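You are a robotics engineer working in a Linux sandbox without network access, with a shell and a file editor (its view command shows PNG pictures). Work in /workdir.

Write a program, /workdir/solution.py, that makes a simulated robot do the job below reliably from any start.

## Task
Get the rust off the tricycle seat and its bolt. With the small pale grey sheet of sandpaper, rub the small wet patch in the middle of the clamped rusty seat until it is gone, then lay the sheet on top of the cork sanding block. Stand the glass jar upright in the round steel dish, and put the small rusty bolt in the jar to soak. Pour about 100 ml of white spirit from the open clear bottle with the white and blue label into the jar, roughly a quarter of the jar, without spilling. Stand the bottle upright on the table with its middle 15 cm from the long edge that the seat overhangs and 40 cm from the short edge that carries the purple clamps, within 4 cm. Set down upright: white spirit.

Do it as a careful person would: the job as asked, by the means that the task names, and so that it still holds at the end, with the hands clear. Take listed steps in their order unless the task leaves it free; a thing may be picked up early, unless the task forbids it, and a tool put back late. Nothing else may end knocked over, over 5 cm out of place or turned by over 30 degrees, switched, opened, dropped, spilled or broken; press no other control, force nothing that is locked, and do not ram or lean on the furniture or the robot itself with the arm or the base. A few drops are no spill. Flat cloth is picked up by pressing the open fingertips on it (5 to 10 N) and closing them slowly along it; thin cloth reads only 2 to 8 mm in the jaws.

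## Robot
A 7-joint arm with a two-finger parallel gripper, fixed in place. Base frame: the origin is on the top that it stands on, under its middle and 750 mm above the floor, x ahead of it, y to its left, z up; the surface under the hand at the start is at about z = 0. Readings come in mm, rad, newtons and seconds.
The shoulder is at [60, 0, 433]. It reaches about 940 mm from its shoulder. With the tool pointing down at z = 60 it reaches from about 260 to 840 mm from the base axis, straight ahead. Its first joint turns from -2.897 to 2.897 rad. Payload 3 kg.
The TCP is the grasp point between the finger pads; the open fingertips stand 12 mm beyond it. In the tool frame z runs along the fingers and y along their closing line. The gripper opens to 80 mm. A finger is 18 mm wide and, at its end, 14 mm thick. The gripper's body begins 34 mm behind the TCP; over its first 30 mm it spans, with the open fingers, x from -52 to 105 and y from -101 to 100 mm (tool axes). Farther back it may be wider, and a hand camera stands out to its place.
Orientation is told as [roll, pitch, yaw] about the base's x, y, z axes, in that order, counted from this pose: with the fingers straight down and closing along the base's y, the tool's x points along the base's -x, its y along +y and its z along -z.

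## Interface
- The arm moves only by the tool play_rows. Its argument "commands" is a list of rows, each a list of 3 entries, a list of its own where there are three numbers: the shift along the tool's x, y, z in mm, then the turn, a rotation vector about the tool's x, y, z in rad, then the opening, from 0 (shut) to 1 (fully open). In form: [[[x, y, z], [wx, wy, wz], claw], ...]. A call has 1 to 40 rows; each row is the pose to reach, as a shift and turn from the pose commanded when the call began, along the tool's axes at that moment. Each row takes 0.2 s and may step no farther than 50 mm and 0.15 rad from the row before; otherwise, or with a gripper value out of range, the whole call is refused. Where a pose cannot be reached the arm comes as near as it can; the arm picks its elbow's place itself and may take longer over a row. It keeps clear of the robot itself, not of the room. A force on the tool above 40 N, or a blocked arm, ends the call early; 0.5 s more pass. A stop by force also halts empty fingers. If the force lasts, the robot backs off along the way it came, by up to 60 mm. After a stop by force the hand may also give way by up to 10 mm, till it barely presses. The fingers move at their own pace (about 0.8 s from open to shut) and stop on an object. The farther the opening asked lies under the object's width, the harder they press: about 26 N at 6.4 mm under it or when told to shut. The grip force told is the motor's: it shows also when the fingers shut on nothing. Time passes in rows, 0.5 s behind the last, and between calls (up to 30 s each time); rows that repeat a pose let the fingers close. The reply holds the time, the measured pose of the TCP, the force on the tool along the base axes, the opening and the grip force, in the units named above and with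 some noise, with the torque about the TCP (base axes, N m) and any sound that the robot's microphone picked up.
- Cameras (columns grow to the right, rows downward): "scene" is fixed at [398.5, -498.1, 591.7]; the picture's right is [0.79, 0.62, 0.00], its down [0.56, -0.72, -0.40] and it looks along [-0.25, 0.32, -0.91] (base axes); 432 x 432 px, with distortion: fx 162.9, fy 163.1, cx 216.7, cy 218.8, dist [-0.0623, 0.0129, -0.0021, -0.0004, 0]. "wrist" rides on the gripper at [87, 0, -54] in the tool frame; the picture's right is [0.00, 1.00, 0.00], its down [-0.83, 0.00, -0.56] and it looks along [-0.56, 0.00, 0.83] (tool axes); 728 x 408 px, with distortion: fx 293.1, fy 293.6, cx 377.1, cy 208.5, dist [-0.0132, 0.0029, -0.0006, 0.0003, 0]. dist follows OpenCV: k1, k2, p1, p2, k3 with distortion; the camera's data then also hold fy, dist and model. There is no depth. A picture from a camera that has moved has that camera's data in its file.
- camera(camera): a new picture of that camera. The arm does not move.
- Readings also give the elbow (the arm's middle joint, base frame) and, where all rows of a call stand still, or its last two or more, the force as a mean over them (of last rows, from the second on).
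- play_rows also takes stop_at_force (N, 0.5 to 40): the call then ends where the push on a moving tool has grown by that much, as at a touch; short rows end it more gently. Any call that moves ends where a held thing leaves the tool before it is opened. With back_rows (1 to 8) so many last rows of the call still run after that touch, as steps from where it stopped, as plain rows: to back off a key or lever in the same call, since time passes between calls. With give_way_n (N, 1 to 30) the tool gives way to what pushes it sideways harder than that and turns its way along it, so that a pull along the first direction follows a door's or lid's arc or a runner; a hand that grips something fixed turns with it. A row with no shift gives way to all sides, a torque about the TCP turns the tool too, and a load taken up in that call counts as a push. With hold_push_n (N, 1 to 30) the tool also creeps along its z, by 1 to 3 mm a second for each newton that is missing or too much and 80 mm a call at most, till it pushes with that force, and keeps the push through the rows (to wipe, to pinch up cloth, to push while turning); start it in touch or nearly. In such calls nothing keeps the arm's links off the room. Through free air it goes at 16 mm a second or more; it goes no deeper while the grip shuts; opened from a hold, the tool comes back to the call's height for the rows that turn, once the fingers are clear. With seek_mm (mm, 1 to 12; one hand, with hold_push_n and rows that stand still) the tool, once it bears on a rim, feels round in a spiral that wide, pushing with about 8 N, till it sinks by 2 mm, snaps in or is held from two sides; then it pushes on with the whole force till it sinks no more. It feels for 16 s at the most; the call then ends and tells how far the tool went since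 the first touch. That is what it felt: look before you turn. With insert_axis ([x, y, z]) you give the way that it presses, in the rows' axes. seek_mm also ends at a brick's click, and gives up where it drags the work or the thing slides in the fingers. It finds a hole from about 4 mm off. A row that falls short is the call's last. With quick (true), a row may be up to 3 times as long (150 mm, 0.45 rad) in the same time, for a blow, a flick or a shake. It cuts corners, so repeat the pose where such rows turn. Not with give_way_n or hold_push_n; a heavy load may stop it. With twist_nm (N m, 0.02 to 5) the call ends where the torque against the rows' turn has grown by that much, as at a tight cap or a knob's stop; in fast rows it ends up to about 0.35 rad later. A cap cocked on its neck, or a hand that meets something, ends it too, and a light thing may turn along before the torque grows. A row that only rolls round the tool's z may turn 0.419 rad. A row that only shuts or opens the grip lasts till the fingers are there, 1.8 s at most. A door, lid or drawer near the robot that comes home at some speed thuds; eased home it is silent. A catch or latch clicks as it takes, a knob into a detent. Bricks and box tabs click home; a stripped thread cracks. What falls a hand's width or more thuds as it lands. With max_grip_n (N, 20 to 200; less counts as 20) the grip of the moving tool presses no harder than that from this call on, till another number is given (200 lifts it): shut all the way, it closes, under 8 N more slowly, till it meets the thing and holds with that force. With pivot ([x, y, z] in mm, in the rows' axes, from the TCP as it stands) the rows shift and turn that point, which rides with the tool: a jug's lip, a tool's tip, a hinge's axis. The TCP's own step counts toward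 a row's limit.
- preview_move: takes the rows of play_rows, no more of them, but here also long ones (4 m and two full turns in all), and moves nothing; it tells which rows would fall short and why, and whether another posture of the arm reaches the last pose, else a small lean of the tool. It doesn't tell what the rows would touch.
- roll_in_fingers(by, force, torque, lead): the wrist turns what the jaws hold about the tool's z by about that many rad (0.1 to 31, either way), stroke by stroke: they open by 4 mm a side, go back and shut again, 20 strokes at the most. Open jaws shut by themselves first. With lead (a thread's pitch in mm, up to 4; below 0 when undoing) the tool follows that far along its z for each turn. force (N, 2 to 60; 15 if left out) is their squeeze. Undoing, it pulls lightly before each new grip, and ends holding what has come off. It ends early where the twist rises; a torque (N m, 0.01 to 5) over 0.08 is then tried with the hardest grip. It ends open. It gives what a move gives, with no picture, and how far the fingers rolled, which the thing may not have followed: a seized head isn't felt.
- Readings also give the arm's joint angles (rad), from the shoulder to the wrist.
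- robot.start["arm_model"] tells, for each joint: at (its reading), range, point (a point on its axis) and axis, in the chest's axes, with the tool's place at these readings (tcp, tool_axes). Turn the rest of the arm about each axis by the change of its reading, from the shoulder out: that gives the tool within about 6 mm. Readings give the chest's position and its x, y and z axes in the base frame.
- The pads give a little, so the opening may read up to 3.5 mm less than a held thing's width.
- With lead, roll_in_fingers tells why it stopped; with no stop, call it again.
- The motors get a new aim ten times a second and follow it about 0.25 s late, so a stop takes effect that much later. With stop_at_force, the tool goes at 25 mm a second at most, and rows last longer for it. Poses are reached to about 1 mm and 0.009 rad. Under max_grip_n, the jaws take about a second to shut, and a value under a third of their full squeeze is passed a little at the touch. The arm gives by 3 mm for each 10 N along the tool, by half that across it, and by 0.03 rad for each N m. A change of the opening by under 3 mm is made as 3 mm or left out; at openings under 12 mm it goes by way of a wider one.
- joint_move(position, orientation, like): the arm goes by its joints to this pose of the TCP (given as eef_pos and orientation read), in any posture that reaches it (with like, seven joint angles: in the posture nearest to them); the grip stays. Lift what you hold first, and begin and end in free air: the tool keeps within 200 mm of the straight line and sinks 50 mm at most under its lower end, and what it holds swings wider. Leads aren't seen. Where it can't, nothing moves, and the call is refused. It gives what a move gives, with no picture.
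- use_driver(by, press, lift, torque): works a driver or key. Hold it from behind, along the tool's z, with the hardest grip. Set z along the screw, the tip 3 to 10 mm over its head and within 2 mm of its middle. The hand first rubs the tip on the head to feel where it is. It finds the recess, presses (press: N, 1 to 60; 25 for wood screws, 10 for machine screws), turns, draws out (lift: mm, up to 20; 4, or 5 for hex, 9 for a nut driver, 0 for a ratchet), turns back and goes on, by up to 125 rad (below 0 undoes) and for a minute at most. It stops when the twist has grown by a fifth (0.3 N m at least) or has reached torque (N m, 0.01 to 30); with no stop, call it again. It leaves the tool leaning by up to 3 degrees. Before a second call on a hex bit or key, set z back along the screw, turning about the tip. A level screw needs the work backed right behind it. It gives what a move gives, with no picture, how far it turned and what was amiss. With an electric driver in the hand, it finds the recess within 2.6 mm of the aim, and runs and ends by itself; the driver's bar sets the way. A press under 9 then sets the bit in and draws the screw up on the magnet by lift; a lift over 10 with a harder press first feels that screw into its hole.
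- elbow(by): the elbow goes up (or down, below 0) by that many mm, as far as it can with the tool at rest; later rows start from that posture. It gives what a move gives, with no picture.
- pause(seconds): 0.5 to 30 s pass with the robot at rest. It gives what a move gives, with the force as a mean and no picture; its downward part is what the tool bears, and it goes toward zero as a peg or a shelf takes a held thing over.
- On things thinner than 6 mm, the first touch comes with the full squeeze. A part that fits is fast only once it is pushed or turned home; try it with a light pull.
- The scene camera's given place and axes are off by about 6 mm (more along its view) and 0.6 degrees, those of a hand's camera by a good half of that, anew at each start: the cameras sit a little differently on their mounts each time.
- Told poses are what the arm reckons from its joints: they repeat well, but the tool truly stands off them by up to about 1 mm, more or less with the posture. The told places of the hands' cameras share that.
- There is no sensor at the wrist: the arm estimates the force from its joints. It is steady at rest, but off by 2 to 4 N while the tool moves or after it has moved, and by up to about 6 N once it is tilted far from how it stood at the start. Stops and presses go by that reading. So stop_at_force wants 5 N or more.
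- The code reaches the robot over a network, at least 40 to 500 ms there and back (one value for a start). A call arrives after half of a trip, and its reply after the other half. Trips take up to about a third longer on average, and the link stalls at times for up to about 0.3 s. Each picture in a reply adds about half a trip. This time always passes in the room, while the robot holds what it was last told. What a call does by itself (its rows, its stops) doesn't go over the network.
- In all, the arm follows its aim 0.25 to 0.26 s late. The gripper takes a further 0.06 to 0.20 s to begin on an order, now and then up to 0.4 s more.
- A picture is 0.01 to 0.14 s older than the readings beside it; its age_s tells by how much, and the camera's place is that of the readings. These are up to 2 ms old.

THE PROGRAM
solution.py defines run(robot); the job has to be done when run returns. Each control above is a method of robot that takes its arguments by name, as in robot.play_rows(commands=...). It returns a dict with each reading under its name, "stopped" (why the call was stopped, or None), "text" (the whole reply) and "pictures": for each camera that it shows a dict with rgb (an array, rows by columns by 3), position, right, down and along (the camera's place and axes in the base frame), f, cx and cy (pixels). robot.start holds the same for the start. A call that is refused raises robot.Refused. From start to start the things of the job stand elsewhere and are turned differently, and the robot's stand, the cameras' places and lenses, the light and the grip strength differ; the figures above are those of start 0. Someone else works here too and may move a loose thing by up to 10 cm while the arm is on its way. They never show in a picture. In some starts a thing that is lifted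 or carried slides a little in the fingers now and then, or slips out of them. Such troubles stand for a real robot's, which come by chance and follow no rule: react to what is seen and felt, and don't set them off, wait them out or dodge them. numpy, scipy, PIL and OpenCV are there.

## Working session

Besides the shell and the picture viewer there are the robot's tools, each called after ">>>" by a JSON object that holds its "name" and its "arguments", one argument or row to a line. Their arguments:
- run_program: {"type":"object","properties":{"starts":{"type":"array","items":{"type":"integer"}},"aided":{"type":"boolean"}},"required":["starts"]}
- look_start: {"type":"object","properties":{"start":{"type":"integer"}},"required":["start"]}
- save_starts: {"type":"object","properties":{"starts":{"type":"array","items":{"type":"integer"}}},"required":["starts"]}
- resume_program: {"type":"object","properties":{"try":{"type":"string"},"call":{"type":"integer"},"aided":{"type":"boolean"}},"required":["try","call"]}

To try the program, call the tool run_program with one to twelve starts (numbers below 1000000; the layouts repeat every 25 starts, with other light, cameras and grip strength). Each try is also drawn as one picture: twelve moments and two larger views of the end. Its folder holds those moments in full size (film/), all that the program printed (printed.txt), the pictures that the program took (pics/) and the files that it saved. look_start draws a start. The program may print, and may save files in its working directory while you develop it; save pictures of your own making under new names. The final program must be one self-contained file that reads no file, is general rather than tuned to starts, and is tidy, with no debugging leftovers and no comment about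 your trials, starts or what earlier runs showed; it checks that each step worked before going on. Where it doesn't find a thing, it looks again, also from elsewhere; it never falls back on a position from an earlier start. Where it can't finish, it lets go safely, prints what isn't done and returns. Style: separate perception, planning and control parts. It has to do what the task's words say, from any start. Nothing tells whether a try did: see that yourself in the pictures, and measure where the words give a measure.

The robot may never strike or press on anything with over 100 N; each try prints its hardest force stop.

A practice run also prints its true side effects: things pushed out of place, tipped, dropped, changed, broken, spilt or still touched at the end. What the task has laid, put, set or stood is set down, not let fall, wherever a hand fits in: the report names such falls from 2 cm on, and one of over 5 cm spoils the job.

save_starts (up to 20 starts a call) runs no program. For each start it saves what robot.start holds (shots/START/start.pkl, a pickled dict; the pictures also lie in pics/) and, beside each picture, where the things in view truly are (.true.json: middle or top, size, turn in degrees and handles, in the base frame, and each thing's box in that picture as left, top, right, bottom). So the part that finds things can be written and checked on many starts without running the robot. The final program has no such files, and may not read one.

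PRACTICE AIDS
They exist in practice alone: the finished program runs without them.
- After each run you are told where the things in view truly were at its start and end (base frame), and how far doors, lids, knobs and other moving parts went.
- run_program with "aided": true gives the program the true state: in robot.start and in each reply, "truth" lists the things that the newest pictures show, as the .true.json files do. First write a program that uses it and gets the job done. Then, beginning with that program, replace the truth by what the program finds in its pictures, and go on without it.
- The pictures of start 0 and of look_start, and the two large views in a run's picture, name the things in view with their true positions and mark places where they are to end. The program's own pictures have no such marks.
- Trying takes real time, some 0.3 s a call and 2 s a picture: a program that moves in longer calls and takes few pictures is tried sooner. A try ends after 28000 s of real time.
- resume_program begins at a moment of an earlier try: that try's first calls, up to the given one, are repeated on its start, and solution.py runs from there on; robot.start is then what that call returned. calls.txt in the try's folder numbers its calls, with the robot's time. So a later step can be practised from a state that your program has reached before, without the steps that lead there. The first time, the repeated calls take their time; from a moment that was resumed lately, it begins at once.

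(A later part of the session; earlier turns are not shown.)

View /workdir/v/a.png

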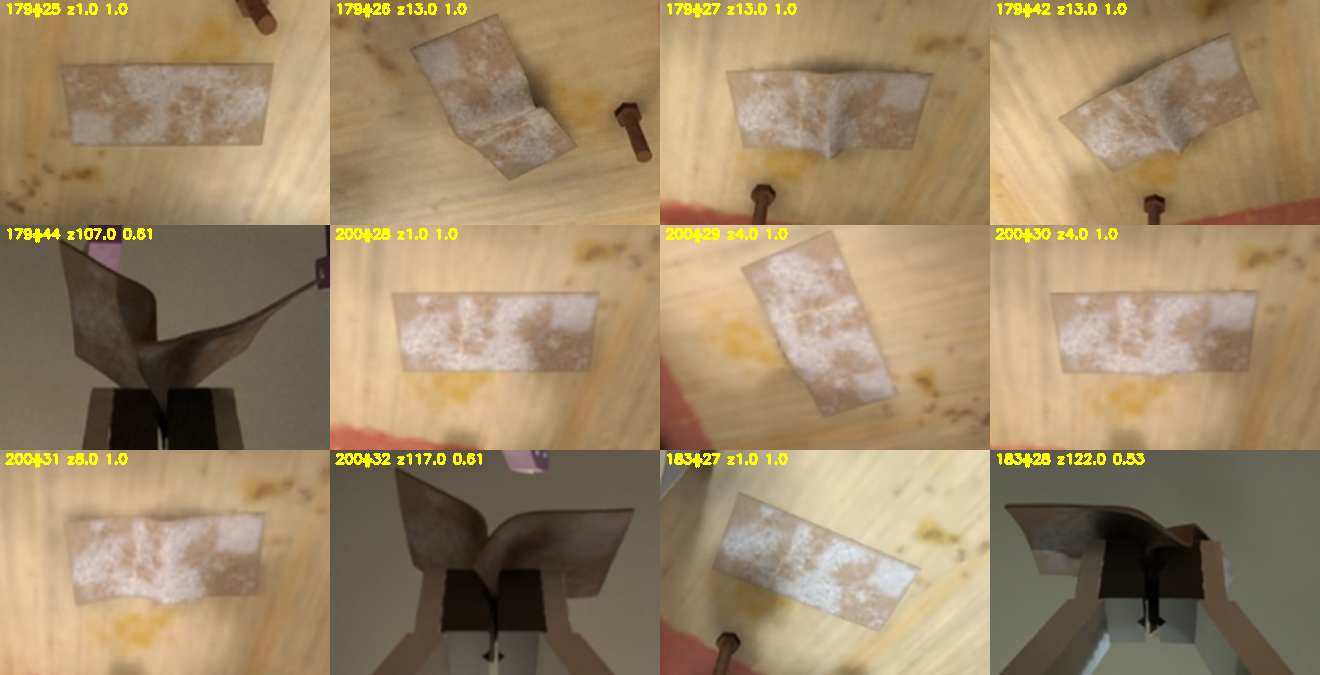

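```bash
cd /workdir; cat solution.py | head; wc -l src/*; ls runs | tail -8
```

```text
import sys;sys.path.insert(0,"/workdir")
from devrun import run
    91 src/a_head.py
    48 src/b_things.py
   188 src/c_view.py
   236 src/d_find.py
   146 src/e_room.py
   120 src/f_bottle.py
   151 src/g_scene.py
    89 src/k_kin.py
   256 src/p_plan.py
   342 src/q_routes.py
   145 src/r_arm.py
   127 src/s_scout.py
   347 src/t_job.py
  2286 total
057_start187
058_start187
059_start187
060_start179
060_start183
060_start197
060_start200
060_start212
```

```bash
cd /workdir; cat src/t_job.py
```

```text
class Pouring:
    """Tips the held bottle over the jar, and tells from the shore line in it how much has run out."""

    VOLUMES = np.arange(2.5, 700, 2.5)
    CLEAR_SHORE = 0.5

    def __init__(self, arm, scout):
        self.arm, self.scout = arm, scout
        self.full = self.left = self.lay_path = None
        self.tilt, self.head = 0.0, 3.0

    def tip(self, tilt, turn=0.06):
        waypoints, self.tilt = self.lay_path().between(self.tilt, tilt), tilt
        self.arm.move(waypoints, step=15, turn=turn)

    def gauge(self, tilts, least, most):
        """The volume in the bottle and how clearly it shows; the tilts end before one at which it would run out."""
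        hold, evidences = self.scout.hold, []
        volumes = self.VOLUMES[(self.VOLUMES >= least) & (self.VOLUMES <= most)]
        volume, clearness = 0.0, 0.0
        for tilt in tilts:
            if len(evidences) > 1 and clearness > self.CLEAR_SHORE and volume > Liquid(tilt).kept(1.0):
                break
            self.tip(tilt)
            self.arm.pause(1.0)
            view = self.scout.view()
            hold.refit(view)
            evidences.append(shore_evidence(view, hold.bottle, volumes))
            evidence = np.mean(evidences, 0)
            volume, clearness = volumes[evidence.argmax()], evidence.max()
        return volume, clearness

    def pour_once(self, wanted):
        """Lets most of what is too much in the bottle run out, and measures what is left."""
        aim = wanted + 0.12 * (self.left - wanted)
        tilt = min(tilt_keeping(aim, self.head), PourPath.TILTS[-1])
        self.tip(min(tilt_keeping(self.left, 2.0), tilt))
        self.tip(tilt, 0.0025)
        self.arm.pause(4.0)
        expected = min(Liquid(tilt).kept(self.head), self.left)
        tilts = tilt_keeping(expected, 0.0) - np.array([2, 6, 10]) * DEG
        volume, clearness = self.gauge(tilts, Liquid(tilt).kept(-2.0) - 10, self.left + 8)
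        self.left = volume if clearness > 0.5 * self.CLEAR_SHORE else expected
        self.head = min(np.arange(0, 10, 0.25), key=lambda head: abs(Liquid(tilt).kept(head) - self.left))

    def run(self, lay_path):
        """The path is laid anew for each move, since the bottle may shift in the fingers."""
        self.lay_path, self.tilt = lay_path, 0.0
        try:
            if self.full is None:
                self.full = self.left = self.gauge(np.array([76, 82, 86, 88]) * DEG, 50, 450)[0]
            wanted = max(self.full - POUR_VOLUME, 0.0)
            for _ in range(6):
                if self.left < wanted + 6:
                    break
                self.pour_once(wanted)
        finally:
            self.tip(0.0)
        if abs(self.full - self.left - POUR_VOLUME) > 25:
            raise Trouble(f"about {self.full - self.left:.0f} ml have run out")


class Job:
    """The steps of the job. Each can be begun again from wherever trouble has left things."""

    ATTEMPTS = 5
    THIN_REST = 0.5

    def __init__(self, robot):
        self.troubles = (Trouble, robot.Refused)
        self.arm, self.scene = Arm(robot), Scene()
        self.scout = Scout(self.arm, Planner(Kinematics(robot.start)), self.scene)
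        self.pouring = Pouring(self.arm, self.scout)
        self.patch = None
        self.pinch_pushes = itertools.cycle((4.5, 6.5, 3.0))

    @property
    def steps(self):
        return [("finding the things on the bench", self.scout.survey),
                ("rubbing the wet patch off the seat", self.rub_patch),
                ("laying the sheet on the block", self.lay_sheet),
                ("standing the jar in the dish", self.stand_jar),
                ("putting the bolt in the jar", self.soak_bolt),
                ("pouring the white spirit into the jar", self.pour),
                ("standing the bottle at its place", self.stand_bottle)]

    def run(self):
        for number, (_, step) in enumerate(self.steps):
            if not self.attempt(self.clear_doubts, step):
                self.attempt(self.let_go)
                print("Not done:", "; ".join(words for words, _ in self.steps[number:]))
                return
        print("The job is done.")

    def attempt(self, *steps):
        for count in range(self.ATTEMPTS):
            try:
                for step in steps:
                    step()
                return True
            except self.troubles as trouble:
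                print("Trouble:", trouble)
                if isinstance(trouble, Lost):
                    break
                self.recover(trouble)
                if count and isinstance(trouble, NoWay) and self.scout.hold:
                    self.scene.unsure.add(self.scout.hold.NAME)
        return False

    def clear_doubts(self):
        """Looks for the things in doubt; what is held is set down first if it is one, or has to stay upright."""
        for name in [name for name in self.scene.things if name in self.scene.unsure]:
            if self.scout.hold and (self.scout.hold.UPRIGHT or self.scout.hold.NAME == name):
                self.let_go()
            with suppress(Lost):
                self.scout.locate(name)

    def holds_still(self):
        hold = self.scout.hold
        return hold is not None and hold.WIDTHS[0] <= self.arm.width <= hold.WIDTHS[1]

    def check_grip(self):
        if not self.holds_still():
            raise Trouble(f"the {self.scout.hold.NAME} is not in the fingers")

    def recover(self, trouble):
        """Notes a dead end, or a lost thing as lying somewhere under the hand, and backs the hand off."""
        arm, hold, things = self.arm, self.scout.hold, self.scene.things
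        try:
            if isinstance(trouble, FellShort):
                self.scout.planner.dead_ends.append(arm.joints)
            if isinstance(trouble, (FellShort, NoWay)):
                arm.raise_elbow()
            if hold is not None and not self.holds_still():
                self.scout.hold = None
                if hold.NAME == "bolt" and self.scene.jar_in_dish and apart(arm.place, things["jar"].place) < 28:
                    del things["bolt"]
                else:
                    self.scene.lose(hold.NAME, arm.place)
                    arm.grip(hold.OPENING)
            if self.scout.hold is None and arm.place[2] < 250:
                arm.follow(shifted(arm.pose, -60 * arm.axes[:, 2]), step=15)
            arm.follow(raised(arm.pose, np.clip(300 - arm.place[2], 0, 50)), step=15)
        except self.troubles as trouble:
            print("Trouble in backing off:", trouble)

    def let_go(self):
        """Sets down what is held on a free part of the bench."""
        hold = self.scout.hold
        if hold is not None:
            spots = self.scene.bare_spots(hold.NAME)
            self.set_down(self.scout.go([[hold.put(spot, self.scout.obstacles())] for spot in spots])[1])

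    def pick(self, holds, then):
        """Takes a thing, unless it is held, in the hold that best suits the stages that follow."""
        if self.scout.hold is not None:
            return self.scout.hold
        arm, name = self.arm, holds[0].NAME
        arm.grip(holds[0].OPENING)

        def ways(thing):
            return [[hold.take(thing, self.scene.obstacles(name)), *then(hold)] for hold in holds]

        way, (_, near, grasp, lifted) = self.scout.approach(name, ways)
        hold = holds[way]
        arm.opening = hold.OPENING
        arm.move(near, step=25)
        if name == "sheet":
            arm.touch(grasp, 6)
            arm.stroke(np.r_[np.arange(hold.OPENING, 12, -4.5), 0, 0, 0], next(self.pinch_pushes))
        else:
            if name == "bottle":
                grasp = self.line_up(hold, grasp)
            if (arm.feel(grasp, 6.0, 8.0) or 0) > 4:
                self.scene.unsure.add(name)
                raise Trouble(f"the hand met something on its way to the {name}")
            arm.grip(hold.WIDTHS[1] + 4 if name != "bottle" else FULL_OPENING)
            arm.shut(hold.SQUEEZE)
        self.scout.hold = hold
        self.check_grip()
        if self.scene.things[name].place[2] == 0:
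            self.scene.vacated.setdefault(name, self.scene.things[name].place)
        arm.move(raised(grasp, lifted[2] - grasp[2]), step=10)
        self.check_grip()
        return hold

    def line_up(self, hold, grasp):
        """Centres the open fingers on the bottle from right before it; returns the pose for the grasp."""
        view = self.scout.view()
        middle = grasp[:3] + axes_of(grasp) @ hold.bottle.middle
        guess = BottlePose((middle - view.hand_place) @ view.hand_axes, UP @ view.hand_axes)
        seen, score = fit_bottle(view, guess, np.array([1.0, 3.0, 3.0, 1e-3, 2e-3, 2e-3]))
        if score < 1.5:
            self.scene.unsure.add("bottle")
            raise Trouble("the bottle is not before the fingers")
        shift = at_height(view.placed(seen).middle - middle, 0)
        self.arm.move(shifted(grasp, shift - heading(grasp[3]) * 55), step=15)
        return shifted(grasp, shift)

    def set_down(self, route):
        """Lowers what is held along a route till it rests, lets it go and draws the hand back."""
        arm, hold = self.arm, self.scout.hold
        _, near, down, *away = route
        arm.move(near, step=15)
        self.check_grip()
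        foot = down[:3] - hold.at(np.zeros(3), down[3])[:3]
        arm.touch(down, *hold.SLACK)
        self.scout.hold = None
        self.scene.expect(hold.NAME, foot)
        if hold.NAME == "sheet":
            arm.stroke(np.r_[0, np.linspace(4, hold.RELEASE_OPENING, 14), [hold.RELEASE_OPENING] * 2], 5.0)
        else:
            arm.grip(hold.RELEASE_OPENING)
        arm.move(away[0], step=12)
        arm.move(away[1], step=25)

    def inspect_seat(self, target, used=()):
        self.scout.look_from(target, 165, (22, 27, 34, 45), used)
        return self.scout.view_past_load()

    def find_patch(self):
        used = []
        for _ in range(3):
            patch = Patch(self.inspect_seat(self.scene.seat.place, used), self.scene.seat.place)
            if patch.contrast > Patch.PLAIN:
                return patch
            used.append(self.arm.angles[0])
        raise Trouble("the wet patch is not to be seen")

    def take_sheet(self):
        others, block = self.scene.obstacles, self.scene.things["block"]
        return self.pick(SheetHold.all(), lambda hold: [hold.wipe(self.patch.place, others("sheet", "seat")),
                                                        hold.lay(block, others("sheet", "block"))])

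    def rub_patch(self):
        """The sheet rests on the liquid till it has soaked, goes round, and is drawn off slowly."""
        arm = self.arm
        self.patch = self.patch or self.find_patch()
        hold, spot = self.take_sheet(), self.patch.place
        for _ in range(3):
            _, (_, down, _, end, lifted) = self.scout.go([[hold.wipe(spot, self.scout.obstacles("seat"))]])
            arm.move(raised(down, 25), step=20)
            arm.touch(down, 8)
            arm.rub(np.vstack([[down] * 20, hold.circles(down), np.linspace(down, end, 56)]), 4.5)
            arm.move(lifted, step=15)
            self.check_grip()
            share, spot = self.patch.rest(self.inspect_seat(self.patch.place))
            if share < self.THIN_REST:
                return
        print("A thin film is left on the seat that the sheet does not take up.")

    def lay_sheet(self):
        hold = self.take_sheet()
        self.set_down(self.scout.approach("block", lambda block: [[hold.lay(block, self.scout.obstacles("block"))]])[1])
        block, sheet = self.scout.see("block"), self.scout.see("sheet")
        if sheet.place[2] < block.top or block.distance(at_height(sheet.place, 0)) > -8:
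            raise Trouble("the sheet does not lie well on the block")

    def make_room(self):
        """Moves the bolt aside if the jar, once in the dish, would leave the hand no way to it."""
        scout, things = self.scout, self.scene.things
        if scout.hold is None and "bolt" in things:
            jar = Solid(JarHold.spot(things["dish"], things["bolt"]), JAR_RADIUS + 10, DISH_FLOOR + JAR_HEIGHT)
            solids = scout.obstacles("bolt", "jar") + [jar]
            if not scout.can_go([[hold.take(things["bolt"], solids)] for hold in BoltHold.all()]):
                self.pick(BoltHold.all(), lambda hold: [])
        if isinstance(scout.hold, BoltHold):
            self.let_go()
            scout.see("bolt")

    def stand_jar(self):
        things = self.scene.things

        def into(dish, hold):
            return [hold.put(hold.spot(dish, things.get("bolt")), self.scene.obstacles("jar"))]

        self.make_room()
        hold = self.pick(JarHold.all(), lambda hold: into(things["dish"], hold))
        self.set_down(self.scout.approach("dish", lambda dish: [into(dish, hold)])[1])
        self.scout.see("jar")
        if not self.scene.jar_in_dish:
            raise Trouble("the jar does not stand in the dish")

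    def drop_bolt(self):
        """The fingers open only a little in the jar's neck, and shut again to feel that the bolt has left."""
        arm = self.arm
        _, (_, near, down, *away) = self.scout.approach("jar", lambda jar: [
            [hold.drop(jar, self.scout.obstacles("jar"))] for hold in BoltHold.all()])
        arm.move(near, step=15)
        self.check_grip()
        if (arm.feel(down, 4.0, 5.0) or 0) > 15:
            raise Trouble("the bolt does not go into the jar's mouth")
        arm.grip(BoltHold.DROP_OPENING)
        arm.grip(0.0)
        if self.holds_still():
            raise Trouble("the bolt has not left the fingers")
        self.scout.hold = None
        del self.scene.things["bolt"]
        arm.move(away[0], step=12)
        arm.move(away[1], step=25)

    def soak_bolt(self):
        if "bolt" in self.scene.things:
            self.pick(BoltHold.all(), lambda hold: [])
            self.drop_bolt()
        self.scout.see("jar")

    def bottle_stages(self, hold, slant=None):
        """Pouring at a slant, if one is given, and standing the bottle at its place."""
        scene = self.scene
        spot = scene.free_spot(scene.bottle_goal, "bottle")
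        pour = [hold.pour(scene.things["jar"], scene.obstacles("bottle", "jar"), slant)] if slant else []
        return [*pour, hold.put(spot, scene.obstacles("bottle"))]

    def check_jar(self, hold):
        """Makes sure that the jar is still under the bottle, if the arm has room for a glance."""
        jar = self.scene.things["jar"]
        with suppress(NoWay):
            _, (_, aside, back) = self.scout.go([[hold.glance(self.arm.pose, jar, self.scout.obstacles())]])
            self.arm.move(aside, **hold.PACE)
            view = self.scout.view()
            hold.refit(view)
            seen = self.scene.look_for("jar", view, jar.place, hold.NAME)
            self.arm.move(back, **hold.PACE)
            if seen is None or np.linalg.norm(seen.place - jar.place) > 12:
                self.scene.unsure |= {"dish", "jar"}
                raise Trouble("the jar is not under the bottle")

    def pour(self):
        if not self.scene.jar_in_dish:
            self.stand_jar()
        hold = self.pick(BottleHold.all(), lambda hold: self.bottle_stages(hold, hold.slant))
        way, route = self.scout.go([self.bottle_stages(hold, slant) for slant in hold.SLANTS])
        self.check_jar(hold)
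        self.check_grip()
        yaw, slant = self.arm.angles[0], np.copysign(hold.SLANTS[way], route[1, 5] - route[0, 5])
        self.pouring.run(partial(PourPath, hold, self.scene.things["jar"], yaw, slant, self.scout.obstacles("jar")))

    def stand_bottle(self):
        hold = self.pick(BottleHold.all(), self.bottle_stages)
        self.set_down(self.scout.go([self.bottle_stages(hold)])[1])
        if apart(self.scout.see("bottle").place, self.scene.bottle_goal) > GOAL_TOLERANCE:
            raise Trouble("the bottle does not stand at its place")


def run(robot):
    Job(robot).run()
```

```bash
cd /workdir; cat src/r_arm.py
```

```text
class Arm:
    """Drives the robot through poses and keeps its newest readings."""

    FIRM_GRIP = 12.0

    def __init__(self, robot):
        self.robot = robot
        self.reading = robot.start
        self.angles = np.array([robot.start["orientation"][2], 0.0, 0.0])
        self.opening = FULL_OPENING
        self.idle_push = 0.0

    @property
    def place(self):
        return np.array(self.reading["eef_pos"], float)

    @property
    def axes(self):
        return Rotation.from_euler("xyz", self.reading["orientation"]).as_matrix() @ TOOL_DOWN

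    @property
    def pose(self):
        return np.r_[self.place, self.angles]

    @property
    def joints(self):
        return np.array(self.reading["joint angles"], float)

    @property
    def width(self):
        return self.reading["gripper_width"]

    def rows(self, poses, openings=None, **options):
        """One row for each pose. Returns why the call was stopped, or None."""
        poses = np.atleast_2d(poses)
        openings = np.broadcast_to(self.opening if openings is None else openings, len(poses))
        place, axes = self.place, self.axes
        commands = [[(axes.T @ (row[:3] - place)).tolist(), rotvec(axes.T @ turned).tolist(),
                     float(opening / FULL_OPENING)]
                    for row, turned, opening in zip(poses, axes_of(poses), openings)]
        self.reading = self.robot.play_rows(commands=commands, **options)
        self.opening = self.width if self.reading["stopped"] and np.ptp(openings) else openings[-1]
        passed = np.vstack([np.r_[place, self.angles], poses])[::-1]
        self.angles = passed[np.linalg.norm(rotvec(self.axes.T @ axes_of(passed)), axis=1).argmin(), 3:]
        return self.reading["stopped"]

    def follow(self, waypoints, step=40.0, turn=0.12, **options):
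        """Goes through the waypoints by at most step mm and turn rad a row, starting and ending softly."""
        path = np.vstack([self.pose, waypoints])
        change = np.diff(path, axis=0)
        time = np.r_[0, np.cumsum(np.maximum(np.linalg.norm(change[:, :3], axis=1) / step,
                                             np.abs(change[:, 3:]).sum(1) / turn) + 1e-6)]
        count = int(np.ceil(time[-1])) + 1
        paces = np.r_[0.5, np.ones(count - 2), 0.5]
        moments = np.cumsum(paces) / paces.sum() * time[-1]
        poses = np.array([np.interp(moments, time, column) for column in path.T]).T
        for part in np.array_split(poses, (count + 39) // 40):
            stopped = self.rows(part, **options)
            if stopped:
                return stopped
            if np.linalg.norm(self.place - part[-1, :3]) > 12 and "hold_push_n" not in options:
                raise FellShort("the arm fell short")
        return None

    def move(self, *waypoints, **pace):
        stopped = self.follow(np.vstack(waypoints), **pace)
        if stopped:
            raise Trouble(f"a move was stopped: {stopped}")

    def jump(self, tool_pose, posture):
        with warnings.catch_warnings(action="ignore"):
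            orientation = Rotation.from_matrix(axes_of(tool_pose) @ TOOL_DOWN).as_euler("xyz")
        self.reading = self.robot.joint_move(position=tool_pose[:3].tolist(), orientation=orientation.tolist(),
                                             like=posture.tolist())
        self.angles = tool_pose[3:]

    def enter(self, plan, **pace):
        """Brings the tool to the first pose of the plan's route; tells whether the robot agreed to that."""
        self.move(plan.transit, **pace)
        if plan.entry is not None:
            try:
                self.jump(plan.route[0], plan.entry)
            except self.robot.Refused:
                return False
            plan.route = plan.route[1:]
            self.move(plan.route[0], **pace)
        return True

    def feel(self, tool_pose, step=3.0, force=6.0):
        """Goes gently toward a pose; returns how far from it something was met, or None."""
        for _ in range(2):
            if not self.follow(tool_pose, step, stop_at_force=force):
                return None
            short = float(np.linalg.norm(self.place - tool_pose[:3]))
            if short < 14:
                break
        return short

    def touch(self, down, early=25.0, late=8.0):
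        """Comes down till what is held, or the fingers, rest on something about at a pose."""
        self.idle_push = self.reading["force"][2]
        short = self.feel(raised(down, -late), force=5.0)
        if short is None or short > early + late:
            raise Trouble("the hand did not come to rest where it should")

    def press(self, poses, force, openings=None):
        """Rows under a steady push straight down, counted from what the arm read in free air before the touch."""
        push = float(np.clip(self.idle_push + force, 1, 12))
        stopped = self.rows(poses, openings, hold_push_n=push, insert_axis=(self.axes.T @ -UP).tolist())
        if stopped:
            raise Trouble(f"pressing was stopped: {stopped}")

    def stroke(self, openings, force):
        """Slides the fingers along what they rest on, once the push has built up; more lightly if they bounce."""
        openings = np.r_[[openings[0]] * 5, openings]
        for share in (1.0, 0.7, 0.55):
            with suppress(Trouble):
                return self.press([self.pose] * len(openings), share * force, openings)
        raise Trouble("the fingers do not slide under a steady push")

    def rub(self, poses, force):
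        """Follows level poses at the height where the push holds the tool."""
        for part in np.array_split(poses, (len(poses) + 39) // 40):
            self.press(raised(part, self.place[2] - part[0, 2]), force)

    def grip(self, opening):
        self.rows(self.pose, opening)

    def shut(self, squeeze):
        """Shuts the fingers in one stroke, which gives their full squeeze, up to a limit."""
        for _ in range(2):
            self.rows([self.pose] * 2, 0.0, max_grip_n=squeeze)
            if self.reading["grip_force"] > self.FIRM_GRIP:
                return
            self.grip(min(self.width + 10, FULL_OPENING))
        raise Trouble("the fingers do not squeeze")

    def raise_elbow(self):
        self.reading = self.robot.elbow(by=120.0)

    def pause(self, seconds):
        self.reading = self.robot.pause(seconds=seconds)

    def picture(self):
        return self.robot.camera(camera="wrist")["pictures"]["wrist"]
```

```bash
cd /workdir; sed -n 1,215p src/q_routes.py
```

```text
CAMERA_PLACE, CAMERA_PITCH = np.array([87.0, 0.0, -54.0]), 34.2 * DEG


def outward(place):
    return float(bearing(place[:2] - ARM_TRUNK.place))


def within_reach(place, nearest=350.0, farthest=680.0):
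    radius = np.clip(apart(place, ARM_TRUNK.place), nearest, farthest)
    return at_height(ARM_TRUNK.place, place[2]) + heading(outward(place)) * radius


def aimed(tool_pose, target, up, aside):
    """The pose, shifted level till the target shows by these angles off the middle of the picture."""
    axes = axes_of(tool_pose)
    eye = tool_pose[:3] + axes @ CAMERA_PLACE
    ray = axes @ [np.sin(up - CAMERA_PITCH), np.tan(aside), np.cos(up - CAMERA_PITCH)]
    return shifted(tool_pose, target - eye - ray * (target[2] - eye[2]) / ray[2])


def panorama(place):
    """Ways to turn the upright hand about itself, high over a place."""
    place = within_reach(at_height(place, 420))
    arcs = [np.array([pose(place, outward(place) + turn * DEG) for turn in range(first, last + 1, 40)])
            for first, last in ((-100, 180), (-80, 160), (-40, 120))]
    return [[Stage(np.array([arc, arc[::-1]]), [], np.full(2, 0.5 * k), heights=(0,))] for k, arc in enumerate(arcs)]


def stereo_look(target, yaw, heights, solids):
    """Ways to two poses side by side that look at a target from above, about along a yaw."""
    routes, costs = [], []
    for (rank, height), turn in itertools.product(enumerate(heights), np.array([0, -30, 30]) * DEG):
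        place = within_reach(at_height(target - heading(yaw + turn) * height / 2, height))
        middle = pose(place, bearing(target - place))
        step = axes_of(middle)[:, 1] * height * 0.075
        routes.append([shifted(middle, -step), shifted(middle, step)])
        costs.append(0.3 * rank + abs(turn))
    return [[Stage(np.array(routes), solids, np.array(costs), heights=(0, 400))]]


def near_look(target, distance, elevations, solids, load, used=(), up=0.0):
    """Ways to see a target an angle up from the picture's middle, best from a new side with nothing in between."""
    ways = []
    for rank, elevation in enumerate(np.array(elevations) * DEG):
        routes, costs = [], []
        for yaw in around(12):
            sight = distance * (UP * np.sin(elevation) - heading(yaw) * np.cos(elevation))
            angles = pose(np.zeros(3), yaw, np.pi / 2 - elevation - CAMERA_PITCH + up)
            routes.append([shifted(angles, target + sight - axes_of(angles) @ CAMERA_PLACE)])
            line = target + np.linspace(0.15, 1, 12)[:, None] * sight
            gap = min(solid.distance(line).min() for solid in [*solids, STAND_PLATE] if solid.distance(target) > 1)
            costs.append(0.3 * rank + np.clip(1 - gap / 35, 0, 1.5) + sum(abs(wrap(yaw - old)) < 1 for old in used))
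        ways.append([Stage(np.array(routes), solids, np.array(costs), load)])
    return ways


class Hold:
    """A way to hold a thing. Its routes go by a pose with a good view and a near one to that of the grasp."""

    NAME, OPENING, RELEASE_OPENING, WIDTHS = None, FULL_OPENING, FULL_OPENING, (0.0, 0.0)
    RISE, LIFT, LOWERING, SLACK = 25.0, 50.0, 30.0, (25.0, 8.0)
    CARRY = dict(margin=15)
    PACE = {}
    UPRIGHT, SQUEEZE = False, 200.0

    def __init__(self, lean=0.0):
        self.lean = lean

    @property
    def cost(self):
        return abs(self.lean)

    @property
    def spheres(self):
        return finger_spheres(self.WIDTHS[1])

    @property
    def bulk(self):
        """Points round what is held, in tool axes."""
        directions = np.vstack([np.eye(3), -np.eye(3)])
        return (self.spheres[:, None, :3] + (self.spheres[:, None, 3:] + 5) * directions).reshape(-1, 3)

    def at(self, foot, yaw):
        """The tool's pose while the thing rests on the point foot."""
        raise NotImplementedError

    def with_point_on(self, point, spot, yaw):
        angles = pose(np.zeros(3), yaw, self.lean)
        return shifted(angles, spot - axes_of(angles) @ point)

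    def grasps(self, thing):
        return [self.at(thing.place, yaw) for yaw in around(24)]

    def way_in(self, grasp):
        near = raised(grasp, self.RISE)
        return [shifted(near, -75 * axes_of(grasp)[:, 2]), near]

    def way_down(self, down):
        return self.way_in(raised(down, self.LOWERING - self.RISE))

    def take(self, thing, solids):
        routes = [[*self.way_in(grasp), grasp, raised(grasp, self.LIFT)] for grasp in self.grasps(thing)]
        return Stage(np.array(routes), solids, self.cost, finger_spheres(self.OPENING), margin=15, touched=[thing])

    def put(self, foot, solids, yaws=around(24), costs=0.0, touched=()):
        downs = [self.at(foot, yaw) for yaw in yaws]
        routes = [[*self.way_down(down), down, *self.way_in(down)[::-1]] for down in downs]
        return Stage(np.array(routes), solids, costs, self.spheres, touched=list(touched), release=2,
                     load_after=finger_spheres(self.RELEASE_OPENING), **self.CARRY)


class SheetHold(Hold):
    """The sheet pinched into a fold; the fingers lean about their closing line, askew to the sheet's length."""

    NAME, WIDTHS = "sheet", (1.0, 9.0)
    LIFT, LOWERING, CIRCLE, STROKE = 60.0, 35.0, 10.0, 54.0

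    def __init__(self, lean=0.0, skew=0.0):
        super().__init__(lean)
        self.skew = skew
        self.OPENING = 50.0 if abs(skew) < 30 * DEG else 36.0
        self.RELEASE_OPENING = self.OPENING + 6

    @classmethod
    def all(cls):
        holds = [cls(lean * DEG, skew * DEG) for lean in (0, 20, -20, -35, -50) for skew in (0, -25, 25, -45, 45)]
        return sorted(holds, key=lambda hold: hold.cost)

    @property
    def cost(self):
        return 2 * abs(self.lean) + 1.3 * abs(self.skew)

    def at(self, foot, yaw):
        return self.with_point_on(np.array([FINGER_HALF_WIDTH * np.sign(self.lean), 0, TIP]), foot, yaw)

    def yaws(self, thing):
        return thing.yaw + self.skew + np.array([-1, 1]) * np.pi / 2

    def grasps(self, thing):
        return [self.at(thing.place, yaw) for yaw in self.yaws(thing)]

    @property
    def bulk(self):
        return np.array(list(itertools.product((-25, 25), (-30, 30), (0, 42))), float)

    def wipe(self, spot, solids):
        """Down on a spot, round it, and off it along the fold; at the end of the reach, a little short of it."""
        away, routes, costs = outward(spot), [], []
        for yaw, short, side in itertools.product(away + around(12), (0, 10, 20), (1, -1)):
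            if side * np.cos(yaw - away) < 0.3:
                touch = self.at(spot - heading(away) * short, yaw)
                end = shifted(touch, heading(yaw) * side * self.STROKE)
                routes.append([raised(touch, 60), touch, shifted(touch, heading(away) * self.CIRCLE), end, raised(end, 60)])
                costs.append(short / 12)
        return Stage(np.array(routes), solids, np.array(costs), self.spheres, margin=10)

    def circles(self, touch):
        """Twice round a pose, from it and back to it."""
        angles = np.linspace(0, 4 * np.pi, 60)
        radii = self.CIRCLE * np.minimum(np.minimum(angles, angles[::-1]) / 2, 1)
        return np.array([shifted(touch, offset) for offset in heading(angles) * radii[:, None]])

    def lay(self, block, solids):
        turns = np.array([0, -20, 20, -40, 40]) * DEG
        return self.put(at_height(block.place, block.top), solids, (self.yaws(block) + turns[:, None]).ravel(),
                        2 * np.repeat(np.abs(turns), 2), [block])


class JarHold(Hold):
    """The jar held by the wall of its neck, to one side of the fingers."""

    NAME, OPENING, RELEASE_OPENING, WIDTHS = "jar", 36.0, 30.0, (2.0, 12.0)
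    RISE, LIFT, LOWERING, SLACK = 30.0, 25.0, DISH_HEIGHT + 8, (15.0, 8.0)
    CARRY = dict(heights=(0, 220, 360), margin=8, may_jump=False)
    PACE = dict(step=25, turn=0.1)
    UPRIGHT = True
    GRIP_RADIUS, GRIP_HEIGHT = 36.5, 96.0

    def __init__(self, lean, side):
        super().__init__(lean)
        self.side = side

    @classmethod
    def all(cls):
        return [cls(lean * DEG, side) for lean in (0, -25, 25, -40) for side in (1, -1)]

    @property
    def spheres(self):
        tool = self.at(np.zeros(3), 0.0)
        ring = cylinder(JAR_RADIUS, (0, 35, 70, JAR_HEIGHT))
        return np.c_[(ring - tool[:3]) @ axes_of(tool), np.zeros(len(ring))]

    def at(self, foot, yaw):
        wall = foot + heading(yaw + self.side * np.pi / 2) * self.GRIP_RADIUS
        return pose(wall + UP * self.GRIP_HEIGHT, yaw, self.lean)

    def way_down(self, down):
        rim = down[:3] - self.at(UP * (DISH_FLOOR - DISH_HEIGHT), down[3])[:3]
        return [aimed(raised(down, self.LOWERING), rim, 12 * DEG, self.side * 20 * DEG), raised(down, self.LOWERING)]

    @staticmethod
    def spot(dish, bolt):
        """In the dish, off its middle only to leave the hand room by the robot's own stand and by the bolt."""
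        def merit(spot):
            return (min(STAND_PLATE.distance(spot), JAR_RADIUS + 20) + 0.3 * min(apart(spot, ARM_TRUNK.place), 260)
                    + 0.4 * min(apart(spot, bolt.place) if bolt else 0, 150) - 0.2 * apart(spot, dish.place))
        spots = [dish.place + heading(angle) * radius for radius in (0, 6, 12, 16) for angle in around(12)]
        return at_height(max(spots, key=merit), DISH_FLOOR)


class BoltHold(Hold):
    """The bolt held by the top of its shank, or across its middle if it lies."""

    NAME, OPENING, RELEASE_OPENING, WIDTHS = "bolt", 30.0, 18.0, (2.0, 13.0)
    DROP_OPENING, SLACK = 13.0, (25.0, BOLT_HEIGHT)
```

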